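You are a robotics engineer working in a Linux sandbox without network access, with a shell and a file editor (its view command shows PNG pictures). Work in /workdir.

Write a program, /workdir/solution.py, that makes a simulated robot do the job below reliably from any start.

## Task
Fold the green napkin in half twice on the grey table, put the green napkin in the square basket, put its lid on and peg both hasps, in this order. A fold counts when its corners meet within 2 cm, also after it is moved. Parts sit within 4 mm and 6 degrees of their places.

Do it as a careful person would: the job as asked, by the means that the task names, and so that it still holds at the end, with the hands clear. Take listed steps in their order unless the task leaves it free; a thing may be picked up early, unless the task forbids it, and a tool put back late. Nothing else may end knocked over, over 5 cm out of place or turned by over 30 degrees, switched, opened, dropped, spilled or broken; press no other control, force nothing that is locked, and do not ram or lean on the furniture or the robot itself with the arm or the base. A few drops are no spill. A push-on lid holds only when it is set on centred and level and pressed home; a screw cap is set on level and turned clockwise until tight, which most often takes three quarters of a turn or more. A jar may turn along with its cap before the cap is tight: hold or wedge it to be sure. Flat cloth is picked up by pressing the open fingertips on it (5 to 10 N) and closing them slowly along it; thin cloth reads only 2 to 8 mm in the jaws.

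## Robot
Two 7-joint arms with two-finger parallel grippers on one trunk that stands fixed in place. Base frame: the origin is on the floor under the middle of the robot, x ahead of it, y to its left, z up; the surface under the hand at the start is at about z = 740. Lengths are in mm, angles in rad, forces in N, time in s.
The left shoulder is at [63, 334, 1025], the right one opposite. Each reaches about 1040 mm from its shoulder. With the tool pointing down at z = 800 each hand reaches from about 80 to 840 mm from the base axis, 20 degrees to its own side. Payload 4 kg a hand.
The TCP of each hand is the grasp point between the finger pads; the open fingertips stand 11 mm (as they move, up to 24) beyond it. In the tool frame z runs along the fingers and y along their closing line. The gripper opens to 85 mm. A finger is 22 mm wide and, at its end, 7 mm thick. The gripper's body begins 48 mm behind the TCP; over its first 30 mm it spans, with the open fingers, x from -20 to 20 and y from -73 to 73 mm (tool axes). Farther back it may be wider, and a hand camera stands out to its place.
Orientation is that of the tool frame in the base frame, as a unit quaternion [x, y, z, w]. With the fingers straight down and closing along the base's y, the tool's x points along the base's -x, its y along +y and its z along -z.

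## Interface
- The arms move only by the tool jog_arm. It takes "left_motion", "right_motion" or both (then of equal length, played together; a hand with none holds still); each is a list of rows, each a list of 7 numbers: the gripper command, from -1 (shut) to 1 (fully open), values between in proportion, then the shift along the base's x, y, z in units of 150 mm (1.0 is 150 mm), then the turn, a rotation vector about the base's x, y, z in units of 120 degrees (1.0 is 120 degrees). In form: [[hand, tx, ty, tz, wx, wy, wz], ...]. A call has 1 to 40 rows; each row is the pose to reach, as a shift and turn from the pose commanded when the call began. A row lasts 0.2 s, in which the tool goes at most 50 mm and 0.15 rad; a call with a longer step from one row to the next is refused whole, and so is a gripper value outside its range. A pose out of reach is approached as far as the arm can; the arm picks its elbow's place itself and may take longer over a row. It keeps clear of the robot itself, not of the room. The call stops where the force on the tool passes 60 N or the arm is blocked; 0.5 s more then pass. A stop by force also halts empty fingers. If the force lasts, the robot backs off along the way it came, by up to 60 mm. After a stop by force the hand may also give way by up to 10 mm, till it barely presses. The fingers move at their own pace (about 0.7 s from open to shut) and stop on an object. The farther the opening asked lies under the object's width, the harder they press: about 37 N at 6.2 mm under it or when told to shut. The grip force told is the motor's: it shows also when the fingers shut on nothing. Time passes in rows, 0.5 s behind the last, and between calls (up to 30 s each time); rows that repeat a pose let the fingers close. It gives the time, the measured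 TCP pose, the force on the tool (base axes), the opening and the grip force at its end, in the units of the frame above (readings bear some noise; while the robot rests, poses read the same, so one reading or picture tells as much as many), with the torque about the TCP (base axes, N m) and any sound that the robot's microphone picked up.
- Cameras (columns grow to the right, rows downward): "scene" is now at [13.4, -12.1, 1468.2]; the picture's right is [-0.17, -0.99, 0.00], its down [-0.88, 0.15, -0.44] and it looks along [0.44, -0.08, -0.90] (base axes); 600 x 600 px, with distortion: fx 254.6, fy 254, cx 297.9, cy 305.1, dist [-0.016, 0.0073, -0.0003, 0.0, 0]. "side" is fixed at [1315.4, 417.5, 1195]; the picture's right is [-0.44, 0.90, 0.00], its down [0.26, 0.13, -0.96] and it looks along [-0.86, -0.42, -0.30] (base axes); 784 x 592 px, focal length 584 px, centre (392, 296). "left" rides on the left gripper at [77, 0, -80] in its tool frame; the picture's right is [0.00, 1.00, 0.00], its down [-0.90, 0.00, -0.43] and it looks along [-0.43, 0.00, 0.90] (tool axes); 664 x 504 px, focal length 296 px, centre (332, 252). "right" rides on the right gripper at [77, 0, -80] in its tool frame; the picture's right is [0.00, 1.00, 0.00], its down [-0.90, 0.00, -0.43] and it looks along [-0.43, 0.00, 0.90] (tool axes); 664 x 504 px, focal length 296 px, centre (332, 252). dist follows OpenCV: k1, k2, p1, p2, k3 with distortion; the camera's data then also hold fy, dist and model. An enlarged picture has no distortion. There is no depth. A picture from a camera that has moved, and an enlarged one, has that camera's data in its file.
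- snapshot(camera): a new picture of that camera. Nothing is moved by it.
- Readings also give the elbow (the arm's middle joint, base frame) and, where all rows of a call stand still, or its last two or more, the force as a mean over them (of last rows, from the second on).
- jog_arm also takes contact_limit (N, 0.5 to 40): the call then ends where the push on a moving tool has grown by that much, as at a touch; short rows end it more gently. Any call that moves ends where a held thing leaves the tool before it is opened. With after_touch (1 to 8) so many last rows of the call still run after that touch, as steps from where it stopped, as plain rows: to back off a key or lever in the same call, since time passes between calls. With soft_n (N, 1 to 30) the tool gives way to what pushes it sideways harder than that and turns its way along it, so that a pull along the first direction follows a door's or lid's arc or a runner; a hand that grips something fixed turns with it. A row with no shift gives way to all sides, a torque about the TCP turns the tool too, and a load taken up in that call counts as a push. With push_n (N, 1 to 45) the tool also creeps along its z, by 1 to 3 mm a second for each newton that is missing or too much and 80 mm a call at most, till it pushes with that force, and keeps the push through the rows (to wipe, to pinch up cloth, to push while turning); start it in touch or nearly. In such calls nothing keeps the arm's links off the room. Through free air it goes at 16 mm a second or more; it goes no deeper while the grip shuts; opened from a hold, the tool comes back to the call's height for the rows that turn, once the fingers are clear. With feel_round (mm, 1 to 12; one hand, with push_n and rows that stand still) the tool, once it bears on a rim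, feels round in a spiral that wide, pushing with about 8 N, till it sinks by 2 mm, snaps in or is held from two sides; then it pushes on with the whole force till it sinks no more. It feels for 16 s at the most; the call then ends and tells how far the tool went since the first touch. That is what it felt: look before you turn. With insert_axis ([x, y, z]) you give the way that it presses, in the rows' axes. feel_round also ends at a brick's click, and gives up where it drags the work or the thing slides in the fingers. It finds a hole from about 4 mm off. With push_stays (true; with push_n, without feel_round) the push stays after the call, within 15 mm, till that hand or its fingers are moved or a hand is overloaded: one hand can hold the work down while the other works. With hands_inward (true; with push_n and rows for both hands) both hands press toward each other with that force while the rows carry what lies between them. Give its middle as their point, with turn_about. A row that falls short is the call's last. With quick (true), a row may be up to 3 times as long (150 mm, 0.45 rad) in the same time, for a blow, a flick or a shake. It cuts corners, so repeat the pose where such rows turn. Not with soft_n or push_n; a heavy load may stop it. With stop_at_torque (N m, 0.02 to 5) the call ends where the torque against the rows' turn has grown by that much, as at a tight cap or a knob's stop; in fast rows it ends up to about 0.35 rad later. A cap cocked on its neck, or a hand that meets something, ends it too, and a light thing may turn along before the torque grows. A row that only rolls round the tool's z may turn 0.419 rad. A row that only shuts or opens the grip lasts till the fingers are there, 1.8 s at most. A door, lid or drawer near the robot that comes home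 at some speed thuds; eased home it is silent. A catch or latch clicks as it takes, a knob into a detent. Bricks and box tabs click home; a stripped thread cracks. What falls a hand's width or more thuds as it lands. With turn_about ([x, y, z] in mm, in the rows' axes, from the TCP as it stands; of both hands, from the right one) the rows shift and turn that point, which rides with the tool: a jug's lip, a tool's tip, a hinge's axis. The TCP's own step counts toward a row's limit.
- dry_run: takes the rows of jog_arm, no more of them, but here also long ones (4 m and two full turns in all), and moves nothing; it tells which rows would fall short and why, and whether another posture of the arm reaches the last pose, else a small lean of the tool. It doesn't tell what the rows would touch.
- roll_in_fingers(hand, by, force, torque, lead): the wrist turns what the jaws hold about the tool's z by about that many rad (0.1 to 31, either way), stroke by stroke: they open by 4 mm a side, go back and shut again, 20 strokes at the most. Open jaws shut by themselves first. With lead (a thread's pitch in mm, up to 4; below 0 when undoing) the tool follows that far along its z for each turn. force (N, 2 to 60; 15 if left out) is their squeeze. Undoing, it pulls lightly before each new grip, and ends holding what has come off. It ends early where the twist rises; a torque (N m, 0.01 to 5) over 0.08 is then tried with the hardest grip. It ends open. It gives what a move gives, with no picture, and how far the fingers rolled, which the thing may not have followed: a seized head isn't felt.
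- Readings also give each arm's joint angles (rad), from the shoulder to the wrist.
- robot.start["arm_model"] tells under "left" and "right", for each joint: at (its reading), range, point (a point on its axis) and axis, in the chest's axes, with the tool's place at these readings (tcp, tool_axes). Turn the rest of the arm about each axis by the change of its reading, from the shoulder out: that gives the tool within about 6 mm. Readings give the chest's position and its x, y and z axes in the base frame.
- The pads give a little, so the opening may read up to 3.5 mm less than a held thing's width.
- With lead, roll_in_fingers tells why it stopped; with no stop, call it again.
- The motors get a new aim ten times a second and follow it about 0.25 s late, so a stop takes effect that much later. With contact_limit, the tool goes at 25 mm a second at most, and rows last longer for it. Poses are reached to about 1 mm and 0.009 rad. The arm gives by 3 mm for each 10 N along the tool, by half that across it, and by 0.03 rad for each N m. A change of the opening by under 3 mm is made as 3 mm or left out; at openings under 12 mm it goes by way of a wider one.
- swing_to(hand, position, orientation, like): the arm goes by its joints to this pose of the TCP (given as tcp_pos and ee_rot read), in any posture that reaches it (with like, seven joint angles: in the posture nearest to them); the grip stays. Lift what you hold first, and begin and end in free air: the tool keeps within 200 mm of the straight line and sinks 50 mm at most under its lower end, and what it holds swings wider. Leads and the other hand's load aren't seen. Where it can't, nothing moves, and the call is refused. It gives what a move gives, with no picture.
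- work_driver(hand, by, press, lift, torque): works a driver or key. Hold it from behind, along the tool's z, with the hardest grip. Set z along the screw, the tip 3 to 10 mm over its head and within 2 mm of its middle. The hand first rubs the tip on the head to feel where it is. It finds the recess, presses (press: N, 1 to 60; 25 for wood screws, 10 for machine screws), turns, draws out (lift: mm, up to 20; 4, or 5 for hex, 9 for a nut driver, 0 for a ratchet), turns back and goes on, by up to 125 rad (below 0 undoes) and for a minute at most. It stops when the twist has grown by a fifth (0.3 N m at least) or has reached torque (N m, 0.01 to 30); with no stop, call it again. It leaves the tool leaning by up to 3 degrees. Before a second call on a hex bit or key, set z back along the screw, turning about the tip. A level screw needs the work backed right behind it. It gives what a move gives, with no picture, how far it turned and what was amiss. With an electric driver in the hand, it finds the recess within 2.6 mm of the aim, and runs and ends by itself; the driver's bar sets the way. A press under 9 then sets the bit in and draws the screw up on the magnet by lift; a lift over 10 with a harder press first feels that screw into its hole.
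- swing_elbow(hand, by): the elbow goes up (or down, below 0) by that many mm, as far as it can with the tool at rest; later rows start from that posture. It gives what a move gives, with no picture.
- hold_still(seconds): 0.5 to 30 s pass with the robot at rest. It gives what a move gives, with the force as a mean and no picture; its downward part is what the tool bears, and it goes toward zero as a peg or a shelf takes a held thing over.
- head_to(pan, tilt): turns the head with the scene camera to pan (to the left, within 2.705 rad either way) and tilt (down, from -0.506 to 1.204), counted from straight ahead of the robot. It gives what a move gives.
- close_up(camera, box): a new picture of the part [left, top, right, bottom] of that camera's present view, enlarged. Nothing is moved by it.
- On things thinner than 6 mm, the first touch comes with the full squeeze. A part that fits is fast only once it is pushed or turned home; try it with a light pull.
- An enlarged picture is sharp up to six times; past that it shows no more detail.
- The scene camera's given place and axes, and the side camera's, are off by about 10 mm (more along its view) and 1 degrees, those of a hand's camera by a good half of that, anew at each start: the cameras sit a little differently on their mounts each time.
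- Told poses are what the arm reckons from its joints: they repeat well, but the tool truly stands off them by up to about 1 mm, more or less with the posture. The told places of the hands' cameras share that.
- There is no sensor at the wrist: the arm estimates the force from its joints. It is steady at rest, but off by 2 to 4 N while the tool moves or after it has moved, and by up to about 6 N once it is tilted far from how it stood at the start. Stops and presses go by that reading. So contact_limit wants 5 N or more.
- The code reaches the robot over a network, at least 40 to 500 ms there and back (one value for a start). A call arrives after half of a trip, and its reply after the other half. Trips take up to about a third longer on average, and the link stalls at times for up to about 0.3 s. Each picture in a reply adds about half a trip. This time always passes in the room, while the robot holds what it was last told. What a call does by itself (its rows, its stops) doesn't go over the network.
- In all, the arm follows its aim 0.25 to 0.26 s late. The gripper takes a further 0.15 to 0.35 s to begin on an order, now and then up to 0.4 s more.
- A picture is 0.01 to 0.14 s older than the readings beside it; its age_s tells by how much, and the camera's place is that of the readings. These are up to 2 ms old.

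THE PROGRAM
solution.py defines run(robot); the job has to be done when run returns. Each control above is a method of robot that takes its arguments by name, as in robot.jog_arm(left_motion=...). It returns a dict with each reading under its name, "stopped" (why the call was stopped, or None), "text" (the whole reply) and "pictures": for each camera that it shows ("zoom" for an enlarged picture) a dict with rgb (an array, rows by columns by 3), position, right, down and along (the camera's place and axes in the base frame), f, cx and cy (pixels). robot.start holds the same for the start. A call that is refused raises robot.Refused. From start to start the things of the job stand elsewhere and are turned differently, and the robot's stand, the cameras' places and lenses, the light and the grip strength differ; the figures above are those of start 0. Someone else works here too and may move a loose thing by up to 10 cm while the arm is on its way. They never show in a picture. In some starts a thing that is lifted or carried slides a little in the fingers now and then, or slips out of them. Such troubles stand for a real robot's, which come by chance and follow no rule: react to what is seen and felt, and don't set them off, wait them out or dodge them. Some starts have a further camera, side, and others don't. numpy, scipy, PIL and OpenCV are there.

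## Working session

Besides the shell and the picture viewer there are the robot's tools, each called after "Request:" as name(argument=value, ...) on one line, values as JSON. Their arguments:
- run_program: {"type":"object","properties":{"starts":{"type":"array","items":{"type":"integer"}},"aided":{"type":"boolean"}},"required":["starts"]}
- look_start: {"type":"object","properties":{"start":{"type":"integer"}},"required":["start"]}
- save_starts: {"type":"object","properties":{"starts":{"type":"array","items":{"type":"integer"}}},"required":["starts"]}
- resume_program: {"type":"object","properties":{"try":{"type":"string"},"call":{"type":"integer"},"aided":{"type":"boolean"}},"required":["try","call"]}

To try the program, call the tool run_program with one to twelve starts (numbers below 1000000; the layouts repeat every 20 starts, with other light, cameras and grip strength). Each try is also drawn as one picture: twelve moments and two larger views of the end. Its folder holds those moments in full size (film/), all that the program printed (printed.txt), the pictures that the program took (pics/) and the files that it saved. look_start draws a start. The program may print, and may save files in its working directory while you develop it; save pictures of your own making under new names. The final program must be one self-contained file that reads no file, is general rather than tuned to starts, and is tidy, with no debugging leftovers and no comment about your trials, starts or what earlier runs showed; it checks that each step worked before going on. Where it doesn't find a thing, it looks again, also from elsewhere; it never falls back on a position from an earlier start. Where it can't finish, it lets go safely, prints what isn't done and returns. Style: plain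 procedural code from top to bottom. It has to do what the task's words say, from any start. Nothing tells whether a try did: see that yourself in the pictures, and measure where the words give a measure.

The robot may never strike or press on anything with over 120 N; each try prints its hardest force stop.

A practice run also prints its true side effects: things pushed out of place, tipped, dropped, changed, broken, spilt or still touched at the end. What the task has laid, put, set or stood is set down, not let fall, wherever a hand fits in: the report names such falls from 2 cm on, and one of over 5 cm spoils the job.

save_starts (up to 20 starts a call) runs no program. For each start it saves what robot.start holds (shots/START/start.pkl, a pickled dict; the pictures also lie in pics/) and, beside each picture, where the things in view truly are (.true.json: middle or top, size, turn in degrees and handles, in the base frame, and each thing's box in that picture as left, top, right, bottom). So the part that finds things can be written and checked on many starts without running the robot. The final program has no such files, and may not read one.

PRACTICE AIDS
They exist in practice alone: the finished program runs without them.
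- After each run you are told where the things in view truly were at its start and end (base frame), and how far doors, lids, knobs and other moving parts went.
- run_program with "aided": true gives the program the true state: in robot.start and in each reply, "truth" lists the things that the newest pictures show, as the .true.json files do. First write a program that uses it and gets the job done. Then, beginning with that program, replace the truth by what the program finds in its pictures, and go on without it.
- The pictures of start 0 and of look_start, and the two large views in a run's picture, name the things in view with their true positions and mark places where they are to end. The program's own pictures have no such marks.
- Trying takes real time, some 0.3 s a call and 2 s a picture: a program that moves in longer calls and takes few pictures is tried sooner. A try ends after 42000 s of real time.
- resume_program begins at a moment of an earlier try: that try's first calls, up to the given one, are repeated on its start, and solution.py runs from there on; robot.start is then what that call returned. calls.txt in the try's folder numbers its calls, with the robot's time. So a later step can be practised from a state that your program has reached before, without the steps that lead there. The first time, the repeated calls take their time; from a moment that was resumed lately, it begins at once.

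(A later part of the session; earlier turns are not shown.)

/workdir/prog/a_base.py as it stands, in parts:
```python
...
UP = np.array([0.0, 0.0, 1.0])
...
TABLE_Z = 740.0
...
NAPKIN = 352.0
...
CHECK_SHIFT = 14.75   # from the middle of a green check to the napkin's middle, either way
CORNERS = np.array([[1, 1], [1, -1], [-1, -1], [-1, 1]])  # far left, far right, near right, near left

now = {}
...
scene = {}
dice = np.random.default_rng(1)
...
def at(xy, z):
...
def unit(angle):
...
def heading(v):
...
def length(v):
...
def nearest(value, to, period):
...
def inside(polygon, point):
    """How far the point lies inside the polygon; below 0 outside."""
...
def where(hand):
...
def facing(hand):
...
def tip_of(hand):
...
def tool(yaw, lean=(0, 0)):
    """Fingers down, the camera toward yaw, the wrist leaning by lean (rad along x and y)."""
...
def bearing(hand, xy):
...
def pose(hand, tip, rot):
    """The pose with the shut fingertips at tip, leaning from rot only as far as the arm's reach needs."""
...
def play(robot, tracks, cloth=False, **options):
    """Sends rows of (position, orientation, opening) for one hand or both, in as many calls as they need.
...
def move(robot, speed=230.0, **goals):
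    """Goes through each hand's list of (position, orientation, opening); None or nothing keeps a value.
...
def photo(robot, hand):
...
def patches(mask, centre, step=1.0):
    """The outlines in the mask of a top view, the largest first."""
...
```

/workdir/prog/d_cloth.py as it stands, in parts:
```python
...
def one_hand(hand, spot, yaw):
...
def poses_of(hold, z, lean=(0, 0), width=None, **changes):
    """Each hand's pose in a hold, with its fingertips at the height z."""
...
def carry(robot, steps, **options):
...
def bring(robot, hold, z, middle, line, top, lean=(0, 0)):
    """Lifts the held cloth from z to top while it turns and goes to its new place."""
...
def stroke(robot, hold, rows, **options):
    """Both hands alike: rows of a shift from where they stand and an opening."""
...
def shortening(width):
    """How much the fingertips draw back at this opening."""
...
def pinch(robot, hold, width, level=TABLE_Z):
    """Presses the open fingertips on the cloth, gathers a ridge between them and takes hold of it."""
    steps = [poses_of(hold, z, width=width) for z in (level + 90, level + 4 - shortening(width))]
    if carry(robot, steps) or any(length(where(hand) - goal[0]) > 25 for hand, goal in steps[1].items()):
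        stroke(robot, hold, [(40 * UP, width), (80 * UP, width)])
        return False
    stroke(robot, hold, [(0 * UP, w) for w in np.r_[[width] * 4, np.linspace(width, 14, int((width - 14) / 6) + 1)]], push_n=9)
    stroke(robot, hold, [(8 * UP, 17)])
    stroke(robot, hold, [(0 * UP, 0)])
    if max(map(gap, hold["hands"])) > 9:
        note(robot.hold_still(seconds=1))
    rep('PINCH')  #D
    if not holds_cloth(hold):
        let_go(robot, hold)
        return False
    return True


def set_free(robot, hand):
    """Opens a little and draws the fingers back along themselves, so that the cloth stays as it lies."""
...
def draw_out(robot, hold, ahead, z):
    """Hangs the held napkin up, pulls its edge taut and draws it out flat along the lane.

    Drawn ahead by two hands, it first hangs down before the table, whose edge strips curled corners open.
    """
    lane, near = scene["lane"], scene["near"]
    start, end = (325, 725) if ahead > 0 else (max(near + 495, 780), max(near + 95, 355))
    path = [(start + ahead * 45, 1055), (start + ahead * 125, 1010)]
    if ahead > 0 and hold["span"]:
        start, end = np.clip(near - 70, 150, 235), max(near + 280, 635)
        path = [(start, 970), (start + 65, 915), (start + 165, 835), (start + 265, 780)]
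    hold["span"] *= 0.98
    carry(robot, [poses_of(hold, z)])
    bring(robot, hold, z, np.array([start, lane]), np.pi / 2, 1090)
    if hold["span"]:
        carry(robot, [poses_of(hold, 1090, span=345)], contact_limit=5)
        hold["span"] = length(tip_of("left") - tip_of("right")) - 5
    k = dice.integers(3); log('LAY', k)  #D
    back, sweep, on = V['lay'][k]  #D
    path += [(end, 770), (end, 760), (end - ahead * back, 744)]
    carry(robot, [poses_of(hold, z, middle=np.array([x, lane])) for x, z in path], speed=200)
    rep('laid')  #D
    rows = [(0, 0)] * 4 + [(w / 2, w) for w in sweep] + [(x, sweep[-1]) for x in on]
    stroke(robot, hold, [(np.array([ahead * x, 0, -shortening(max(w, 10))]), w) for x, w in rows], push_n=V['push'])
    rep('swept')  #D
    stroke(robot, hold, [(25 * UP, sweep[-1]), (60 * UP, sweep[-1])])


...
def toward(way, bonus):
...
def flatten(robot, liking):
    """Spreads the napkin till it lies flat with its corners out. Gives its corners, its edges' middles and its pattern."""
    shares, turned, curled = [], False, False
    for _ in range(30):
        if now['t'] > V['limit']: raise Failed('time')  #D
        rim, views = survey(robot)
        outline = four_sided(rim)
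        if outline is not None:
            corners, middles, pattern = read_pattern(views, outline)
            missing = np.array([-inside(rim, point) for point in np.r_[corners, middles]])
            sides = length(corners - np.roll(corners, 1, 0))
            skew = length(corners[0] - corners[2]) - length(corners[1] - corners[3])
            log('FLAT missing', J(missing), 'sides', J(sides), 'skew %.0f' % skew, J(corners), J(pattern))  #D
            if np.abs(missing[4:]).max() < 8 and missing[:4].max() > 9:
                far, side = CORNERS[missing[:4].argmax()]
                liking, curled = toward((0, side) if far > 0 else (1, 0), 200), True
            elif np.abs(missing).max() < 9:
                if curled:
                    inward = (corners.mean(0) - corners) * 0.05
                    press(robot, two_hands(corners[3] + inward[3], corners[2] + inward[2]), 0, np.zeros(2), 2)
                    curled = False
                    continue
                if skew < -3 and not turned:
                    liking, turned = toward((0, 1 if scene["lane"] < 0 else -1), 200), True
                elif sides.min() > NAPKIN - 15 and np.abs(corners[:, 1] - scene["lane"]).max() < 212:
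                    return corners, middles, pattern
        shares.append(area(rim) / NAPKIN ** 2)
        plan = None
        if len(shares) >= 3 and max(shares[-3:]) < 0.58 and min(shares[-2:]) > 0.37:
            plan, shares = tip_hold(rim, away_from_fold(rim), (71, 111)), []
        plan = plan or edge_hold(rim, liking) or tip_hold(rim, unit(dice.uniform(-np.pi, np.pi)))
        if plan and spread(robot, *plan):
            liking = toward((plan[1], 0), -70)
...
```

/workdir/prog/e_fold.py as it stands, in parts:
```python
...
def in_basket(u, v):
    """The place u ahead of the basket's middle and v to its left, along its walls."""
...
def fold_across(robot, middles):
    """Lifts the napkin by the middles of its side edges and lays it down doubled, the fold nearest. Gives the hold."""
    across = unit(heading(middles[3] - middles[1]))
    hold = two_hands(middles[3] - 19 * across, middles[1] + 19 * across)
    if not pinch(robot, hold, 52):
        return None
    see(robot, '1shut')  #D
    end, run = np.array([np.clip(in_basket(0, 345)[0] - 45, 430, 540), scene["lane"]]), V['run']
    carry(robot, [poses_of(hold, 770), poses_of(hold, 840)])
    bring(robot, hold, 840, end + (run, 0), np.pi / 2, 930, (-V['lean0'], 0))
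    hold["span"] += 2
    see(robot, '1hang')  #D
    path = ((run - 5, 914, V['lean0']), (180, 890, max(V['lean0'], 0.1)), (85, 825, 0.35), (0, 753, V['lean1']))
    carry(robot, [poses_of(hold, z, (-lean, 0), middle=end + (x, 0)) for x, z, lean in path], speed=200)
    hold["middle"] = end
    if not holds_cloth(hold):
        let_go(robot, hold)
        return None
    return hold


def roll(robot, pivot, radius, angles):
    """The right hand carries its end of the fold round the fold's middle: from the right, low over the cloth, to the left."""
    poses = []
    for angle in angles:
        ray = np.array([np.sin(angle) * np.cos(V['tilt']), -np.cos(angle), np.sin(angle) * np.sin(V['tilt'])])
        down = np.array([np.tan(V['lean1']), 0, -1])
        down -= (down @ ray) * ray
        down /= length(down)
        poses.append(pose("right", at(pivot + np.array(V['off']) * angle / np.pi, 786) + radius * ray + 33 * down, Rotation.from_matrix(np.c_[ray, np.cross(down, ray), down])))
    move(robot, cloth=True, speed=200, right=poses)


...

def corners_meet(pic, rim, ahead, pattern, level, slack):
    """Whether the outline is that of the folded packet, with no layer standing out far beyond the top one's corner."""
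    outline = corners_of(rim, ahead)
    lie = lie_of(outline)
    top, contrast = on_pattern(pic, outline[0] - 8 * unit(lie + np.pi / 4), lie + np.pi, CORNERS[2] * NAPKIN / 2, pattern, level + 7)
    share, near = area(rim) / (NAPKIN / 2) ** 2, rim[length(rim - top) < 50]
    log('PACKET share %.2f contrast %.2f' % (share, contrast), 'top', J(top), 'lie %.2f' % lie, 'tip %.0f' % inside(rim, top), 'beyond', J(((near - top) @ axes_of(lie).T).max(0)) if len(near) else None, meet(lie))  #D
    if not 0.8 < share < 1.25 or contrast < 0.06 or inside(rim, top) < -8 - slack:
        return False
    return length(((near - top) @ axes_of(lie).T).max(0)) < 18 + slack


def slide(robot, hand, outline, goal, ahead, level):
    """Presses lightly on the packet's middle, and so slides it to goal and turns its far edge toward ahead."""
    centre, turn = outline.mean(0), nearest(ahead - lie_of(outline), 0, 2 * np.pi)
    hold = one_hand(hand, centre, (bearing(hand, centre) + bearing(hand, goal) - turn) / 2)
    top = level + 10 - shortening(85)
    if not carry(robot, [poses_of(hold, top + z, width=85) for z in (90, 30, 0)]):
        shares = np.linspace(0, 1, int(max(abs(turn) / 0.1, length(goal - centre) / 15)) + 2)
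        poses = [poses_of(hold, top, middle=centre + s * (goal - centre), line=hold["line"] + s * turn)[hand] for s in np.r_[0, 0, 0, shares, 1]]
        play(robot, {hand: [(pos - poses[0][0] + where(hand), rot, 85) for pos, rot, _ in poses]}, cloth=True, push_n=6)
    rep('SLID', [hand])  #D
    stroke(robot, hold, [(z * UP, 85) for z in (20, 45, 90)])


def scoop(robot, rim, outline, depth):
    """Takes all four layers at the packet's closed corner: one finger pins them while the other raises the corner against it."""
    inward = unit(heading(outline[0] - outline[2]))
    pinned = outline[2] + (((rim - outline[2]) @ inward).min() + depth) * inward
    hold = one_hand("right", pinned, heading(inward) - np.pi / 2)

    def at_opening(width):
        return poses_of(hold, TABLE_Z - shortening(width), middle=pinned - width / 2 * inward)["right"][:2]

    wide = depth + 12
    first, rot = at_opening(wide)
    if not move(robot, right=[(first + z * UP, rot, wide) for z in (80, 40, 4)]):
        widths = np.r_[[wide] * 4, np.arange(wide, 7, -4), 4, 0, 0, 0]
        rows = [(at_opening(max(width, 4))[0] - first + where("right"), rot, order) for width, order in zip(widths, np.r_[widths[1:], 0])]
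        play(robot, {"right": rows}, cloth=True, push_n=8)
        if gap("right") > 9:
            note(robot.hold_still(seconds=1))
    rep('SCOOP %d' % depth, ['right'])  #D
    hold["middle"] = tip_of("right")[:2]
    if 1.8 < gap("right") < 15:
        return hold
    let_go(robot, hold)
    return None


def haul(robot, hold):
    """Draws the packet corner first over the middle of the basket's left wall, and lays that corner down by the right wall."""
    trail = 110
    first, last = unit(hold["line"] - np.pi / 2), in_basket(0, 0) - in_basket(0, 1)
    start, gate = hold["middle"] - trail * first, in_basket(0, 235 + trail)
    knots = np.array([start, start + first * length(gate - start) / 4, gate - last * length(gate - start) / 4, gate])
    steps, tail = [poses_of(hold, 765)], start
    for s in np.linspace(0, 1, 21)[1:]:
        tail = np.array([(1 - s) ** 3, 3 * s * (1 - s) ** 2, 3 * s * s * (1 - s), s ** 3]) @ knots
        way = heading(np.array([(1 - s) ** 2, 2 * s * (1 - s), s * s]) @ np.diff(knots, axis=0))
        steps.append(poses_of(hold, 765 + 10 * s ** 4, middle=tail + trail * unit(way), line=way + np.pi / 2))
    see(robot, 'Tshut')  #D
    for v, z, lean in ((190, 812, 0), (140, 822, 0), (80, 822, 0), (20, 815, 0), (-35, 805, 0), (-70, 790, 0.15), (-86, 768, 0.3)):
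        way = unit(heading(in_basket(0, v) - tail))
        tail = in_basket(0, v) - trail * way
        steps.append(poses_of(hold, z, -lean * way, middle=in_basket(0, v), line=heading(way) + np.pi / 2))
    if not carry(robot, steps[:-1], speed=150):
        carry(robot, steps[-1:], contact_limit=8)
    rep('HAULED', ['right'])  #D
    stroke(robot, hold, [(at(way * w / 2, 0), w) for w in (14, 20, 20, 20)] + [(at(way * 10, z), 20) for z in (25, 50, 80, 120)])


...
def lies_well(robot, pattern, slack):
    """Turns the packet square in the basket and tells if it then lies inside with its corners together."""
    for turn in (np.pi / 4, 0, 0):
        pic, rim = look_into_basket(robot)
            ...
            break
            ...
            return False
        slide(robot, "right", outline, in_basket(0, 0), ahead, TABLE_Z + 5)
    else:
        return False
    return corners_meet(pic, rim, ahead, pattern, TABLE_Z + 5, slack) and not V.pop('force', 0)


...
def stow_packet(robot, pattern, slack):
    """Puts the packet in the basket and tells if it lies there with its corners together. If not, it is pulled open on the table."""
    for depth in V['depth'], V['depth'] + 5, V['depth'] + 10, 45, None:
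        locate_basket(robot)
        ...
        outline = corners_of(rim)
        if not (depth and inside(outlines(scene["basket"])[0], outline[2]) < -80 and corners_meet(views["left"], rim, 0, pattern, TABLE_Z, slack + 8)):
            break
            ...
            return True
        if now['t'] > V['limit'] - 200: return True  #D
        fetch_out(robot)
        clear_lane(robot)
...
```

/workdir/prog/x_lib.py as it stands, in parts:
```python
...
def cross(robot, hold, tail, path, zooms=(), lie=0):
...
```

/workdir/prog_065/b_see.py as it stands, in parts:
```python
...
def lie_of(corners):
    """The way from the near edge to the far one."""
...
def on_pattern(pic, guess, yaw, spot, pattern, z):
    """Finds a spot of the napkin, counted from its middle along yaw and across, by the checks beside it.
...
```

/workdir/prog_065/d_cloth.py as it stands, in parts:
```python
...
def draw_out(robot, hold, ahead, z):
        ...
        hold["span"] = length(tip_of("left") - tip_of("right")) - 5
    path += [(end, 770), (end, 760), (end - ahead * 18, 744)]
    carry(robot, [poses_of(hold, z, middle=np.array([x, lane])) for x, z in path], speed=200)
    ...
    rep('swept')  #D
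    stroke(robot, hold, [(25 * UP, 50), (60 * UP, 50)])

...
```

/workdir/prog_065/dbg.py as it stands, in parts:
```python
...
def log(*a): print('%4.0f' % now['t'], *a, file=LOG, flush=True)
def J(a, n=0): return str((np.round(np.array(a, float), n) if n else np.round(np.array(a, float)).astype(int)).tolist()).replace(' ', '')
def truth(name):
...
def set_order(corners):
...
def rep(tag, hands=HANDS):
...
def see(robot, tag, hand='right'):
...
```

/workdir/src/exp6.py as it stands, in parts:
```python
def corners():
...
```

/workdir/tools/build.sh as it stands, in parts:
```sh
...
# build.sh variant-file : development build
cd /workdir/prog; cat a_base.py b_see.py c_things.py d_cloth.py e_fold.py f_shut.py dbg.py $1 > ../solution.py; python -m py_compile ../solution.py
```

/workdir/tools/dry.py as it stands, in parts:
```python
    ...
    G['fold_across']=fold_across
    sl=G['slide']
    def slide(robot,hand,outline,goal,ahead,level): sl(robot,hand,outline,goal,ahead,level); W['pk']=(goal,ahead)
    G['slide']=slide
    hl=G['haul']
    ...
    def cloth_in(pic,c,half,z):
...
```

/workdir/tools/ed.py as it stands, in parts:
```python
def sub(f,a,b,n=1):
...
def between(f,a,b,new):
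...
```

```bash
cd /workdir; cp -r prog prog_071; cat > /tmp/e.py <<'EOF'
exec(open('/workdir/tools/ed.py').read())
sub('d_cloth.py', """    k = dice.integers(3); log('LAY', k)  #D
    back, sweep, on = V['lay'][k]  #D
""", "")
sub('d_cloth.py', "(end - ahead * back, 744)]", "(end - ahead * 18, 744)]")
sub('d_cloth.py', "[(w / 2, w) for w in sweep] + [(x, sweep[-1]) for x in on]", "[(w / 2, w) for w in (14, 23, 32, 41, 50)] + [(x, 50) for x in (40, 55, 70)]")
sub('d_cloth.py', "push_n=V['push']", "push_n=9")
sub('d_cloth.py', "[(25 * UP, sweep[-1]), (60 * UP, sweep[-1])]", "[(25 * UP, 50), (60 * UP, 50)]")
sub('d_cloth.py', "shares, turned, curled = [], False, False", "shares, curled = [], False")
sub('d_cloth.py', """            skew = length(corners[0] - corners[2]) - length(corners[1] - corners[3])
""", """            skew = length(corners[0] - corners[2]) - length(corners[1] - corners[3])  #D
""")
sub('d_cloth.py', """                if skew < -3 and not turned:
                    liking, turned = toward((0, 1 if scene["lane"] < 0 else -1), 200), True
                elif sides.min()""", """                if sides.min()""")
between('e_fold.py', "    end, run = np.array", "    hold[\"middle\"] = end\n", '''    end = np.array([np.clip(in_basket(0, 345)[0] - 45, 430, 540), scene["lane"]])
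    carry(robot, [poses_of(hold, 770), poses_of(hold, 840)])
    bring(robot, hold, 840, end + (290, 0), np.pi / 2, 930)
    hold["span"] += 2
    path = ((285, 914, 0), (180, 890, 0.1), (85, 825, 0.35), (0, 753, FOLD_LEAN))
    carry(robot, [poses_of(hold, z, (-lean, 0), middle=end + (x, 0)) for x, z, lean in path], speed=200)
''')
sub('e_fold.py', "    see(robot, '1shut')  #D\n", "")
sub('e_fold.py', "    see(robot, 'Tshut')  #D\n", "")
between('e_fold.py', "def roll(", "def corners_meet", '''def roll(robot, pivot, radius):
    """The right hand carries its end of the fold round the fold's middle: from the right, low over the cloth, to the left."""
    poses, tilt = [], 0.25
    for angle in np.linspace(0, np.pi - 0.08, 25)[1:]:
        ray = np.array([np.sin(angle) * np.cos(tilt), -np.cos(angle), np.sin(angle) * np.sin(tilt)])
        down = np.array([np.tan(FOLD_LEAN), 0, -1])
        down -= (down @ ray) * ray
        down /= length(down)
        poses.append(pose("right", at(pivot, 786) + radius * ray + 33 * down, Rotation.from_matrix(np.c_[ray, np.cross(down, ray), down])))
    move(robot, cloth=True, speed=200, right=poses)


def fold_twice(robot, corners, middles, pattern, slack):
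    """Makes both folds, the second only if the corners meet after the first. Gives how many were made."""
    set_order(corners)  #D
    middles = middles - FOLD_SHIFT * unit(lie_of(corners))
    hold = fold_across(robot, middles)
    if hold is None:
        return 0
    pivot = hold["middle"] - (20, 0)
    expected = hold["middle"] + (155 + FOLD_SHIFT, (corners[0] - middles[[1, 3]].mean(0)) @ unit(heading(middles[3] - middles[1])))
    set_free(robot, "left")
    move(robot, left=[pose("left", at(pivot + (130, 330), 940), tool(0, (0, 0.45))) + (85,)])
    pic = photo(robot, "left")
    top, contrast = on_pattern(pic, expected, 0, CORNERS[0] * NAPKIN / 2, pattern, TABLE_Z + 4)
    rims = patches(cloth_in(pic, expected, 120, TABLE_Z + 3), expected)
    beyond = rims[0].max(0) - top if rims else np.full(2, np.inf)
    log('FOLD1 top', J(top), 'off', J(top - expected), 'beyond', J(beyond), 'contrast %.2f' % contrast, truth('napkin'))  #D
    if contrast < 0.06 or length(top - expected) > 13 + slack or not -5 < beyond.min() <= beyond.max() < 14 + slack:
        set_free(robot, "right")
        return 1
    roll(robot, pivot, hold["span"] / 2)
    set_free(robot, "right")
    move(robot, right=[pose("right", at(tip_of("right") - (0, 70, 0), 900), facing("right"))])
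    return 2


''')
sub('e_fold.py', "def corners_meet(pic, rim, ahead, pattern, level, slack):", "def corners_meet(pic, rim, ahead, pattern, level, limit):")
sub('e_fold.py', "inside(rim, top) < -8 - slack:", "inside(rim, top) < -0.65 * limit:")
sub('e_fold.py', "max(0)) < 18 + slack", "max(0)) < limit")
between('e_fold.py', "def slide(", "def scoop", '''def square_up(robot, outline, ahead):
    """Presses lightly on the packet in the basket, and so slides it to the middle and turns its far edge toward ahead."""
    centre, goal, turn = outline.mean(0), in_basket(0, 0), nearest(ahead - lie_of(outline), 0, 2 * np.pi)
    hold = one_hand("right", centre, (bearing("right", centre) + bearing("right", goal) - turn) / 2)
    top = TABLE_Z + 15 - shortening(85)
    if not carry(robot, [poses_of(hold, top + z, width=85) for z in (90, 30, 0)]):
        shares = np.linspace(0, 1, int(max(abs(turn) / 0.1, length(goal - centre) / 15)) + 2)
        poses = [poses_of(hold, top, middle=centre + s * (goal - centre), line=hold["line"] + s * turn)["right"] for s in np.r_[0, 0, 0, shares, 1]]
        play(robot, {"right": [(pos - poses[0][0] + where("right"), rot, 85) for pos, rot, _ in poses]}, cloth=True, push_n=6)
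    rep('SLID', ['right'])  #D
    stroke(robot, hold, [(z * UP, 85) for z in (20, 45, 90)])


''')
sub('e_fold.py', 'slide(robot, "right", outline, in_basket(0, 0), ahead, TABLE_Z + 5)', 'square_up(robot, outline, ahead)')
sub('e_fold.py', "TABLE_Z + 5, slack) and not V.pop('force', 0)", "TABLE_Z + 5, 16 + slack)")
sub('e_fold.py', "for depth in V['depth'], V['depth'] + 5, V['depth'] + 10, 45, None:", "for depth in 30, 35, 26, 42, None:")
sub('e_fold.py', "TABLE_Z, slack + 8))", "TABLE_Z, 13 + slack))")
sub('e_fold.py', "        if now['t'] > V['limit'] - 200: return True  #D\n", "")
sub('a_base.py', "CORNERS = np", """FOLD_SHIFT = 4.0      # the first fold is taken this much short of the middle, as the second one draws its near half out
FOLD_LEAN = 0.45      # how far the hands lean back as they lay the first fold down
CORNERS = np""")
EOF
python /tmp/e.py
cat > prog/v_b.py <<'EOF'

def variant(k):
    return dict(limit=480)
EOF
grep -n "V\[\|V\." prog/[a-f]_*.py
sed -i "s/    sl=G\['slide'\]/    sl=G['square_up']/; s/def slide(robot,hand,outline,goal,ahead,level): sl(robot,hand,outline,goal,ahead,level); W\['pk'\]=(goal,ahead)/def slide(robot,outline,ahead): sl(robot,outline,ahead); W['pk']=(G['in_basket'](0,0),ahead)/; s/G\['slide'\]=slide/G['square_up']=slide/" tools/dry.py
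tools/build.sh v_b.py; python tools/dry.py
```

```text
prog/d_cloth.py:241:        if now['t'] > V['limit']: raise Failed('time')  #D
prog/f_shut.py:100:    if V.get('drop'): return drop_peg(robot, spare)  #D
prog/f_shut.py:141:        if V.get('nocloth'): steps.pop(0)  #D
prog/f_shut.py:142:        if V.get("nolid"): del steps[1:]  #D
0 t=386 done 3 lane 23 []
1 t=384 done 3 lane 74 []
2 t=388 done 3 lane 9 []
3 t=384 done 3 lane 69 []
4 t=388 done 3 lane 95 []
5 t=386 done 3 lane -28 []
6 t=384 done 3 lane 31 []
7 t=389 done 3 lane 3 []
8 t=387 done 3 lane 25 []
9 t=374 done 3 lane 52 []
10 t=386 done 3 lane 29 []
11 t=389 done 3 lane 116 []
12 t=380 done 3 lane 149 []
13 t=387 done 3 lane 60 []
14 t=389 done 3 lane 76 []
15 t=389 done 3 lane 110 []
16 t=387 done 3 lane 135 [('left', 84.2, [303.0, 306.0, 765.0], 249, np.float64(-1.45)), ('left', 113.0, [303.0, 306.0, 765.0], 249, np.float64(-1.45)), ('left', 189.0, [303.0, 306.0, 765.0], 249, np.float64(1.69)), ('left', 217.8, [303.0, 306.0, 765.0], 249, np.float64(-1.45))]
17 t=395 done 3 lane 98 [('right', 50.4, [150.0, -37.0, 1114.0], 500, np.float64(-2.85)), ('right', 54.1, [150.0, -76.0, 1114.0], 479, np.float64(-2.81)), ('right', 55.0, [150.0, -75.0, 1084.0], 455, np.float64(-2.81)), ('right', 133.3, [150.0, -63.0, 1114.0], 486, np.float64(-2.82)), ('right', 137.0, [150.0, -76.0, 1114.0], 479, np.float64(-2.81)), ('right', 137.9, [150.0, -75.0, 1084.0], 455, np.float64(-2.81)), ('right', 157.4, [150.0, -63.0, 1114.0], 486, np.float64(-2.82)), ('right', 161.1, [150.0, -76.0, 1114.0], 479, np.float64(-2.81)), ('right', 162.0, [150.0, -75.0, 1084.0], 455, np.float64(-2.81)), ('right', 238.9, [150.0, -63.0, 1114.0], 486, np.float64(-2.82)), ('right', 242.6, [150.0, -76.0, 1114.0], 479, np.float64(-2.81)), ('right',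 243.5, [150.0, -75.0, 1084.0], 455, np.float64(-2.81))]
18 t=387 done 3 lane 77 []
19 t=386 done 3 lane -98 []
```

Request:
run_program(starts=[102,103,105,106,107,111,112,113,114,116,118,119], aided=true)

```text
start 102: the program ran to its end; ended at 404 s after 204 calls; force stops 0; side effects: none; picture: runs/072_start102/film.png
truly, at the start (base frame, mm): green napkin middle [503.0, -96.0, 760.0], its own corners [[466.0, -87.0, 741.0], [404.0, -176.0, 768.0], [572.0, -212.0, 741.0], [565.0, -17.0, 741.0]], 30% lying open; grey table top [585.0, -190.0, 740.0], turned -90.0 degrees; square basket top [474.0, -359.0, 745.0], turned 178.0 degrees; plaited basket middle [474.0, -359.0, 770.0], turned 178.0 degrees; plaited lid middle [437.0, 256.0, 759.0], turned -118.0 degrees; basket peg middle [293.0, -307.0, 760.0], turned -96.0 degrees; basket peg middle [299.0, -487.0, 760.0], turned -54.0 degrees; folded blue t-shirt middle [431.0, -655.0, 771.0], turned -89.0 degrees; folded blue t-shirt middle [430.0, -663.0, 750.0], turned -91.0 degrees
truly, at the end (base frame, mm): green napkin middle [470.0, -363.0, 749.0], its own corners [[546.0, -275.0, 751.0], [543.0, -271.0, 749.0], [546.0, -269.0, 748.0], [545.0, -273.0, 746.0]], 25% lying open; grey table top [585.0, -190.0, 740.0], turned -90.0 degrees; square basket top [474.0, -363.0, 745.0], turned 178.0 degrees; plaited basket middle [474.0, -363.0, 770.0], turned 178.0 degrees; plaited lid middle [474.0, -363.0, 811.0], turned -2.0 degrees; basket peg middle [478.0, -228.0, 801.0], turned -85.0 degrees; basket peg middle [469.0, -498.0, 801.0], turned -55.0 degrees; folded blue t-shirt middle [431.0, -655.0, 771.0], turned -89.0 degrees; folded blue t-shirt middle [430.0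, -663.0, 750.0], turned -91.0 degrees

start 103: the program ran to its end; ended at 496 s after 215 calls; force stops 0; side effects: none; picture: runs/072_start103/film.png
truly, at the start (base frame, mm): green napkin middle [521.0, 63.0, 760.0], its own corners [[479.0, 77.0, 741.0], [425.0, 8.0, 741.0], [584.0, -25.0, 741.0], [581.0, 173.0, 741.0]], 32% lying open; grey table top [585.0, -90.0, 740.0], turned -90.0 degrees; square basket top [500.0, -277.0, 745.0], turned -84.0 degrees; plaited basket middle [500.0, -277.0, 770.0], turned -84.0 degrees; plaited lid middle [429.0, 355.0, 759.0], turned -77.0 degrees; basket peg middle [278.0, -239.0, 760.0], turned -99.0 degrees; basket peg middle [301.0, -356.0, 760.0], turned -96.0 degrees; folded blue t-shirt middle [431.0, -555.0, 771.0], turned -89.0 degrees; folded blue t-shirt middle [430.0, -563.0, 750.0], turned -91.0 degrees
truly, at the end (base frame, mm): green napkin middle [432.0, 31.0, 743.0], its own corners [[626.0, 178.0, 744.0], [273.0, 210.0, 741.0], [259.0, -38.0, 752.0], [546.0, -120.0, 741.0]], 85% lying open; grey table top [585.0, -90.0, 740.0], turned -90.0 degrees; square basket top [500.0, -280.0, 745.0], turned -84.0 degrees; plaited basket middle [500.0, -280.0, 770.0], turned -84.0 degrees; plaited lid middle [430.0, 401.0, 759.0], turned -90.0 degrees; basket peg middle [278.0, -239.0, 760.0], turned -99.0 degrees; basket peg middle [301.0, -356.0, 760.0], turned -96.0 degrees
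Stopped: time. Not done: folding the napkin and putting it in the basket, putting the lid on, pegging the hasps.

start 105: the program ran to its end; ended at 367 s after 177 calls; force stops 0; side effects: none; picture: runs/072_start105/film.png
truly, at the start (base frame, mm): green napkin middle [636.0, -99.0, 762.0], its own corners [[593.0, -81.0, 741.0], [535.0, -171.0, 769.0], [680.0, -165.0, 741.0], [667.0, -22.0, 741.0]], 27% lying open; grey table top [685.0, -190.0, 740.0], turned -90.0 degrees; square basket top [611.0, -371.0, 745.0], turned -95.0 degrees; plaited basket middle [611.0, -371.0, 770.0], turned -95.0 degrees; plaited lid middle [538.0, 281.0, 759.0], turned -93.0 degrees; basket peg middle [406.0, -317.0, 760.0], turned -92.0 degrees; basket peg middle [367.0, -448.0, 760.0], turned -85.0 degrees; folded blue t-shirt middle [531.0, -655.0, 771.0], turned -89.0 degrees; folded blue t-shirt middle [530.0, -663.0, 750.0], turned -91.0 degrees
truly, at the end (base frame, mm): green napkin middle [614.0, -369.0, 748.0], its own corners [[702.0, -291.0, 747.0], [706.0, -291.0, 746.0], [697.0, -294.0, 748.0], [698.0, -288.0, 747.0]], 26% lying open; grey table top [685.0, -190.0, 740.0], turned -90.0 degrees; square basket top [609.0, -371.0, 745.0], turned -96.0 degrees; plaited basket middle [609.0, -371.0, 770.0], turned -96.0 degrees; plaited lid middle [609.0, -370.0, 811.0], turned -96.0 degrees; basket peg middle [743.0, -384.0, 801.0], turned -102.0 degrees; basket peg middle [474.0, -357.0, 801.0], turned -68.0 degrees; folded blue t-shirt middle [531.0, -655.0, 771.0], turned -89.0 degrees; folded blue t-shirt middle [530.0, -663.0, 750.0], turned -91.0 degrees

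start 106: the program ran to its end; ended at 489 s after 219 calls; force stops 0; side effects: none; picture: runs/072_start106/film.png
truly, at the start (base frame, mm): green napkin middle [450.0, -59.0, 759.0], its own corners [[432.0, -29.0, 741.0], [350.0, -119.0, 741.0], [485.0, -195.0, 741.0], [565.0, 41.0, 741.0]], 35% lying open; grey table top [585.0, -140.0, 740.0], turned -90.0 degrees; square basket top [506.0, -315.0, 745.0], turned -84.0 degrees; plaited basket middle [506.0, -315.0, 770.0], turned -84.0 degrees; plaited lid middle [436.0, 302.0, 759.0], turned 58.0 degrees; basket peg middle [306.0, -303.0, 760.0], turned -115.0 degrees; basket peg middle [287.0, -444.0, 760.0], turned -89.0 degrees; folded blue t-shirt middle [431.0, -605.0, 771.0], turned -89.0 degrees; folded blue t-shirt middle [430.0, -613.0, 750.0], turned -91.0 degrees; small yellow t-shirt middle [793.0, -631.0, 772.0], its own corners (two of the hem, then the upper outer ends) [[714.0, -636.0, 741.0], [786.0, -627.0, 741.0], [842.0, -729.0, 741.0], [738.0, -554.0, 741.0]], the middle of its top edge [877.0, -653.0, 745.0], 20% lying open
truly, at the end (base frame, mm): green napkin middle [384.0, 5.0, 743.0], its own corners [[414.0, 246.0, 745.0], [490.0, 37.0, 741.0], [279.0, -227.0, 753.0], [539.0, -63.0, 741.0]], 61% lying open; grey table top [585.0, -140.0, 740.0], turned -90.0 degrees; square basket top [506.0, -315.0, 745.0], turned -84.0 degrees; plaited basket middle [506.0, -315.0, 770.0], turned -84.0 degrees; plaited lid middle [440.0, 364.0, 759.0], turned 90.0 degrees; basket peg middle [306.0, -303.0, 760.0], turned -115.0 degrees; basket peg middle [287.0, -444.0, 760.0], turned -89.0 degrees
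Stopped: time. Not done: folding the napkin and putting it in the basket, putting the lid on, pegging the hasps.

start 107: the program ran to its end; ended at 505 s after 225 calls; force stops 0; side effects: none; picture: runs/072_start107/film.png
truly, at the start (base frame, mm): green napkin middle [480.0, -50.0, 759.0], its own corners [[446.0, -35.0, 742.0], [374.0, -96.0, 741.0], [546.0, -135.0, 741.0], [570.0, 68.0, 741.0]], 36% lying open; grey table top [585.0, -190.0, 740.0], turned -90.0 degrees; square basket top [498.0, -365.0, 745.0], turned 178.0 degrees; plaited basket middle [498.0, -365.0, 770.0], turned 178.0 degrees; plaited lid middle [437.0, 277.0, 759.0], turned 145.0 degrees; basket peg middle [310.0, -307.0, 760.0], turned -127.0 degrees; basket peg middle [286.0, -498.0, 760.0], turned -88.0 degrees; folded blue t-shirt middle [431.0, -655.0, 771.0], turned -89.0 degrees; folded blue t-shirt middle [430.0, -663.0, 750.0], turned -91.0 degrees
truly, at the end (base frame, mm): green napkin middle [537.0, -3.0, 741.0], its own corners [[364.0, 172.0, 741.0], [716.0, 176.0, 741.0], [718.0, -180.0, 741.0], [369.0, -175.0, 754.0]], 100% lying open; grey table top [585.0, -190.0, 740.0], turned -90.0 degrees; square basket top [498.0, -367.0, 745.0], turned 178.0 degrees; plaited basket middle [498.0, -367.0, 770.0], turned 178.0 degrees; plaited lid middle [445.0, 336.0, 759.0], turned 90.0 degrees; basket peg middle [310.0, -307.0, 760.0], turned -127.0 degrees; basket peg middle [286.0, -498.0, 760.0], turned -88.0 degrees
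Stopped: time. Not done: folding the napkin and putting it in the basket, putting the lid on, pegging the hasps.

start 111: the program ran to its end; ended at 501 s after 227 calls; force stops 0; side effects: none; picture: runs/072_start111/film.png
truly, at the start (base frame, mm): green napkin middle [510.0, 70.0, 760.0], its own corners [[474.0, 86.0, 741.0], [401.0, 12.0, 741.0], [566.0, -30.0, 746.0], [576.0, 137.0, 741.0]], 26% lying open; grey table top [585.0, -90.0, 740.0], turned -90.0 degrees; square basket top [527.0, -251.0, 745.0], turned 111.0 degrees; plaited basket middle [527.0, -251.0, 770.0], turned 111.0 degrees; plaited lid middle [437.0, 362.0, 759.0], turned 10.0 degrees; basket peg middle [292.0, -243.0, 760.0], turned -120.0 degrees; basket peg middle [286.0, -364.0, 760.0], turned -77.0 degrees; folded blue t-shirt middle [431.0, -555.0, 771.0], turned -89.0 degrees; folded blue t-shirt middle [430.0, -563.0, 750.0], turned -91.0 degrees
truly, at the end (base frame, mm): green napkin middle [451.0, 121.0, 741.0], its own corners [[280.0, -59.0, 744.0], [632.0, -47.0, 742.0], [624.0, 303.0, 745.0], [273.0, 293.0, 741.0]], 99% lying open; grey table top [585.0, -90.0, 740.0], turned -90.0 degrees; square basket top [528.0, -254.0, 745.0], turned 111.0 degrees; plaited basket middle [528.0, -254.0, 770.0], turned 111.0 degrees; plaited lid middle [446.0, 447.0, 759.0], turned 89.0 degrees; basket peg middle [292.0, -243.0, 760.0], turned -120.0 degrees; basket peg middle [286.0, -364.0, 760.0], turned -77.0 degrees
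Stopped: time. Not done: folding the napkin and putting it in the basket, putting the lid on, pegging the hasps.

start 112: the program ran to its end; ended at 507 s after 209 calls; force stops 0; side effects: none; picture: runs/072_start112/film.png
truly, at the start (base frame, mm): green napkin middle [551.0, 123.0, 760.0], its own corners [[523.0, 160.0, 741.0], [444.0, 95.0, 741.0], [570.0, -26.0, 741.0], [627.0, 196.0, 741.0]], 31% lying open; grey table top [685.0, -40.0, 740.0], turned -90.0 degrees; square basket top [615.0, -208.0, 745.0], turned -103.0 degrees; plaited basket middle [615.0, -208.0, 770.0], turned -103.0 degrees; plaited lid middle [530.0, 414.0, 759.0], turned 172.0 degrees; basket peg middle [407.0, -184.0, 760.0], turned -91.0 degrees; basket peg middle [406.0, -340.0, 760.0], turned -95.0 degrees; folded blue t-shirt middle [531.0, -505.0, 771.0], turned -89.0 degrees; folded blue t-shirt middle [530.0, -513.0, 750.0], turned -91.0 degrees
truly, at the end (base frame, mm): green napkin middle [495.0, 296.0, 746.0], its own corners [[306.0, 278.0, 682.0], [421.0, 310.0, 741.0], [742.0, 339.0, 741.0], [417.0, 338.0, 751.0]], 36% lying open; grey table top [685.0, -40.0, 740.0], turned -90.0 degrees; square basket top [615.0, -208.0, 745.0], turned -103.0 degrees; plaited basket middle [615.0, -208.0, 770.0], turned -103.0 degrees; plaited lid middle [533.0, 480.0, 759.0], turned 90.0 degrees; basket peg middle [407.0, -184.0, 760.0], turned -91.0 degrees; basket peg middle [406.0, -340.0, 760.0], turned -95.0 degrees
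Stopped: time. Not done: folding the napkin and putting it in the basket, putting the lid on, pegging the hasps.

start 113: the program ran to its end; ended at 460 s after 219 calls; force stops 0; side effects: none; picture: runs/072_start113/film.png
truly, at the start (base frame, mm): green napkin middle [541.0, 16.0, 758.0], its own corners [[506.0, 38.0, 741.0], [433.0, -15.0, 741.0], [618.0, -83.0, 741.0], [617.0, 119.0, 741.0]], 34% lying open; grey table top [635.0, -90.0, 740.0], turned -90.0 degrees; square basket top [584.0, -287.0, 745.0], turned -97.0 degrees; plaited basket middle [584.0, -287.0, 770.0], turned -97.0 degrees; plaited lid middle [496.0, 360.0, 759.0], turned -18.0 degrees; basket peg middle [350.0, -252.0, 760.0], turned -83.0 degrees; basket peg middle [339.0, -385.0, 760.0], turned -94.0 degrees; folded blue t-shirt middle [481.0, -555.0, 771.0], turned -89.0 degrees; folded blue t-shirt middle [480.0, -563.0, 750.0], turned -91.0 degrees
truly, at the end (base frame, mm): green napkin middle [587.0, -291.0, 747.0], its own corners [[682.0, -222.0, 752.0], [681.0, -220.0, 747.0], [680.0, -218.0, 746.0], [662.0, -236.0, 747.0]], 26% lying open; grey table top [635.0, -90.0, 740.0], turned -90.0 degrees; square basket top [584.0, -295.0, 745.0], turned -99.0 degrees; plaited basket middle [584.0, -295.0, 770.0], turned -99.0 degrees; plaited lid middle [584.0, -296.0, 811.0], turned -99.0 degrees; basket peg middle [717.0, -318.0, 801.0], turned -100.0 degrees; basket peg middle [450.0, -273.0, 801.0], turned 24.0 degrees; folded blue t-shirt middle [481.0, -555.0, 771.0], turned -89.0 degrees; folded blue t-shirt middle [480.0, -563.0, 750.0], turned -91.0 degrees

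start 114: the program ran to its end; ended at 475 s after 231 calls; force stops 0; side effects: none; picture: runs/072_start114/film.png
truly, at the start (base frame, mm): green napkin middle [475.0, -41.0, 760.0], its own corners [[439.0, -23.0, 741.0], [367.0, -67.0, 742.0], [517.0, -159.0, 741.0], [560.0, 28.0, 741.0]], 31% lying open; grey table top [635.0, -140.0, 740.0], turned -90.0 degrees; square basket top [574.0, -292.0, 745.0], turned 11.0 degrees; plaited basket middle [574.0, -292.0, 770.0], turned 11.0 degrees; plaited lid middle [465.0, 329.0, 759.0], turned 13.0 degrees; basket peg middle [361.0, -279.0, 760.0], turned -98.0 degrees; basket peg middle [326.0, -399.0, 760.0], turned -118.0 degrees; folded blue t-shirt middle [481.0, -605.0, 771.0], turned -89.0 degrees; folded blue t-shirt middle [480.0, -613.0, 750.0], turned -91.0 degrees; small yellow t-shirt middle [843.0, -631.0, 772.0], its own corners (two of the hem, then the upper outer ends) [[764.0, -636.0, 741.0], [836.0, -627.0, 741.0], [892.0, -729.0, 741.0], [788.0, -554.0, 741.0]], the middle of its top edge [927.0, -653.0, 745.0], 20% lying open
truly, at the end (base frame, mm): green napkin middle [579.0, -294.0, 748.0], its own corners [[647.0, -204.0, 752.0], [647.0, -198.0, 753.0], [641.0, -195.0, 754.0], [640.0, -194.0, 754.0]], 25% lying open; grey table top [635.0, -140.0, 740.0], turned -90.0 degrees; square basket top [574.0, -295.0, 745.0], turned 11.0 degrees; plaited basket middle [574.0, -295.0, 770.0], turned 11.0 degrees; plaited lid middle [575.0, -294.0, 811.0], turned 11.0 degrees; basket peg middle [600.0, -427.0, 801.0], turned -114.0 degrees; basket peg middle [548.0, -162.0, 801.0], turned -84.0 degrees; folded blue t-shirt middle [481.0, -605.0, 771.0], turned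 -89.0 degrees; folded blue t-shirt middle [480.0, -613.0, 750.0], turned -91.0 degrees

start 116: the program ran to its end; ended at 370 s after 169 calls; force stops 0; side effects: none; picture: runs/072_start116/film.png
truly, at the start (base frame, mm): green napkin middle [529.0, 102.0, 762.0], its own corners [[494.0, 115.0, 741.0], [430.0, 27.0, 762.0], [590.0, -33.0, 741.0], [565.0, 187.0, 741.0]], 31% lying open; grey table top [585.0, 10.0, 740.0], turned -90.0 degrees; square basket top [528.0, -202.0, 745.0], turned -92.0 degrees; plaited basket middle [528.0, -202.0, 770.0], turned -92.0 degrees; plaited lid middle [434.0, 456.0, 759.0], turned 57.0 degrees; basket peg middle [319.0, -142.0, 760.0], turned -115.0 degrees; basket peg middle [279.0, -260.0, 760.0], turned -89.0 degrees; folded blue t-shirt middle [431.0, -455.0, 771.0], turned -89.0 degrees; folded blue t-shirt middle [430.0, -463.0, 750.0], turned -91.0 degrees
truly, at the end (base frame, mm): green napkin middle [531.0, -207.0, 748.0], its own corners [[611.0, -117.0, 748.0], [614.0, -118.0, 746.0], [606.0, -122.0, 759.0], [606.0, -117.0, 749.0]], 26% lying open; grey table top [585.0, 10.0, 740.0], turned -90.0 degrees; square basket top [528.0, -207.0, 745.0], turned -92.0 degrees; plaited basket middle [528.0, -207.0, 770.0], turned -92.0 degrees; plaited lid middle [528.0, -207.0, 811.0], turned 88.0 degrees; basket peg middle [662.0, -212.0, 801.0], turned -139.0 degrees; basket peg middle [393.0, -202.0, 801.0], turned -86.0 degrees; folded blue t-shirt middle [431.0, -455.0, 771.0], turned -89.0 degrees; folded blue t-shirt middle [430.0, -463.0, 750.0], turned -91.0 degrees

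start 118: the program ran to its end; ended at 507 s after 224 calls; force stops 0; side effects: none; picture: runs/072_start118/film.png
truly, at the start (base frame, mm): green napkin middle [563.0, 142.0, 763.0], its own corners [[527.0, 160.0, 741.0], [457.0, 89.0, 741.0], [626.0, 39.0, 741.0], [640.0, 231.0, 741.0]], 29% lying open; grey table top [635.0, -40.0, 740.0], turned -90.0 degrees; square basket top [570.0, -264.0, 745.0], turned -91.0 degrees; plaited basket middle [570.0, -264.0, 770.0], turned -91.0 degrees; plaited lid middle [495.0, 421.0, 759.0], turned -18.0 degrees; basket peg middle [352.0, -168.0, 760.0], turned -112.0 degrees; basket peg middle [322.0, -309.0, 760.0], turned -111.0 degrees; folded blue t-shirt middle [481.0, -505.0, 771.0], turned -89.0 degrees; folded blue t-shirt middle [480.0, -513.0, 750.0], turned -91.0 degrees
truly, at the end (base frame, mm): green napkin middle [531.0, 56.0, 747.0], its own corners [[422.0, 85.0, 742.0], [544.0, 54.0, 741.0], [670.0, 140.0, 758.0], [630.0, 104.0, 749.0]], 39% lying open; grey table top [635.0, -40.0, 740.0], turned -90.0 degrees; square basket top [570.0, -264.0, 745.0], turned -91.0 degrees; plaited basket middle [570.0, -264.0, 770.0], turned -91.0 degrees; plaited lid middle [493.0, 408.0, 759.0], turned -90.0 degrees; basket peg middle [425.0, -176.0, 750.0], turned -137.0 degrees; basket peg middle [322.0, -309.0, 760.0], turned -111.0 degrees; folded blue t-shirt middle [481.0, -505.0, 771.0], turned -89.0 degrees; folded blue t-shirt middle [480.0, -513.0, 750.0], turned -91.0 degrees
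Stopped: time. Not done: folding the napkin and putting it in the basket, putting the lid on, pegging the hasps.

start 119: the program ran to its end; ended at 346 s after 175 calls; force stops 0; side effects: none; picture: runs/072_start119/film.png
truly, at the start (base frame, mm): green napkin middle [567.0, -49.0, 757.0], its own corners [[529.0, -41.0, 741.0], [466.0, -95.0, 741.0], [631.0, -156.0, 741.0], [656.0, 64.0, 741.0]], 35% lying open; grey table top [635.0, -240.0, 740.0], turned -90.0 degrees; square basket top [564.0, -446.0, 745.0], turned -98.0 degrees; plaited basket middle [564.0, -446.0, 770.0], turned -98.0 degrees; plaited lid middle [487.0, 236.0, 759.0], turned -71.0 degrees; basket peg middle [319.0, -372.0, 760.0], turned -88.0 degrees; basket peg middle [364.0, -504.0, 760.0], turned -86.0 degrees; folded blue t-shirt middle [481.0, -705.0, 771.0], turned -89.0 degrees; folded blue t-shirt middle [480.0, -713.0, 750.0], turned -91.0 degrees
truly, at the end (base frame, mm): green napkin middle [568.0, -448.0, 747.0], its own corners [[658.0, -383.0, 756.0], [659.0, -377.0, 753.0], [662.0, -378.0, 750.0], [666.0, -375.0, 751.0]], 26% lying open; grey table top [635.0, -240.0, 740.0], turned -90.0 degrees; square basket top [562.0, -450.0, 745.0], turned -98.0 degrees; plaited basket middle [562.0, -450.0, 770.0], turned -98.0 degrees; plaited lid middle [562.0, -451.0, 811.0], turned -98.0 degrees; basket peg middle [429.0, -431.0, 801.0], turned -95.0 degrees; basket peg middle [696.0, -471.0, 801.0], turned -68.0 degrees; folded blue t-shirt middle [481.0, -705.0, 771.0], turned -89.0 degrees; folded blue t-shirt middle [480.0, -713.0, 750.0], turned -91.0 degrees
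```

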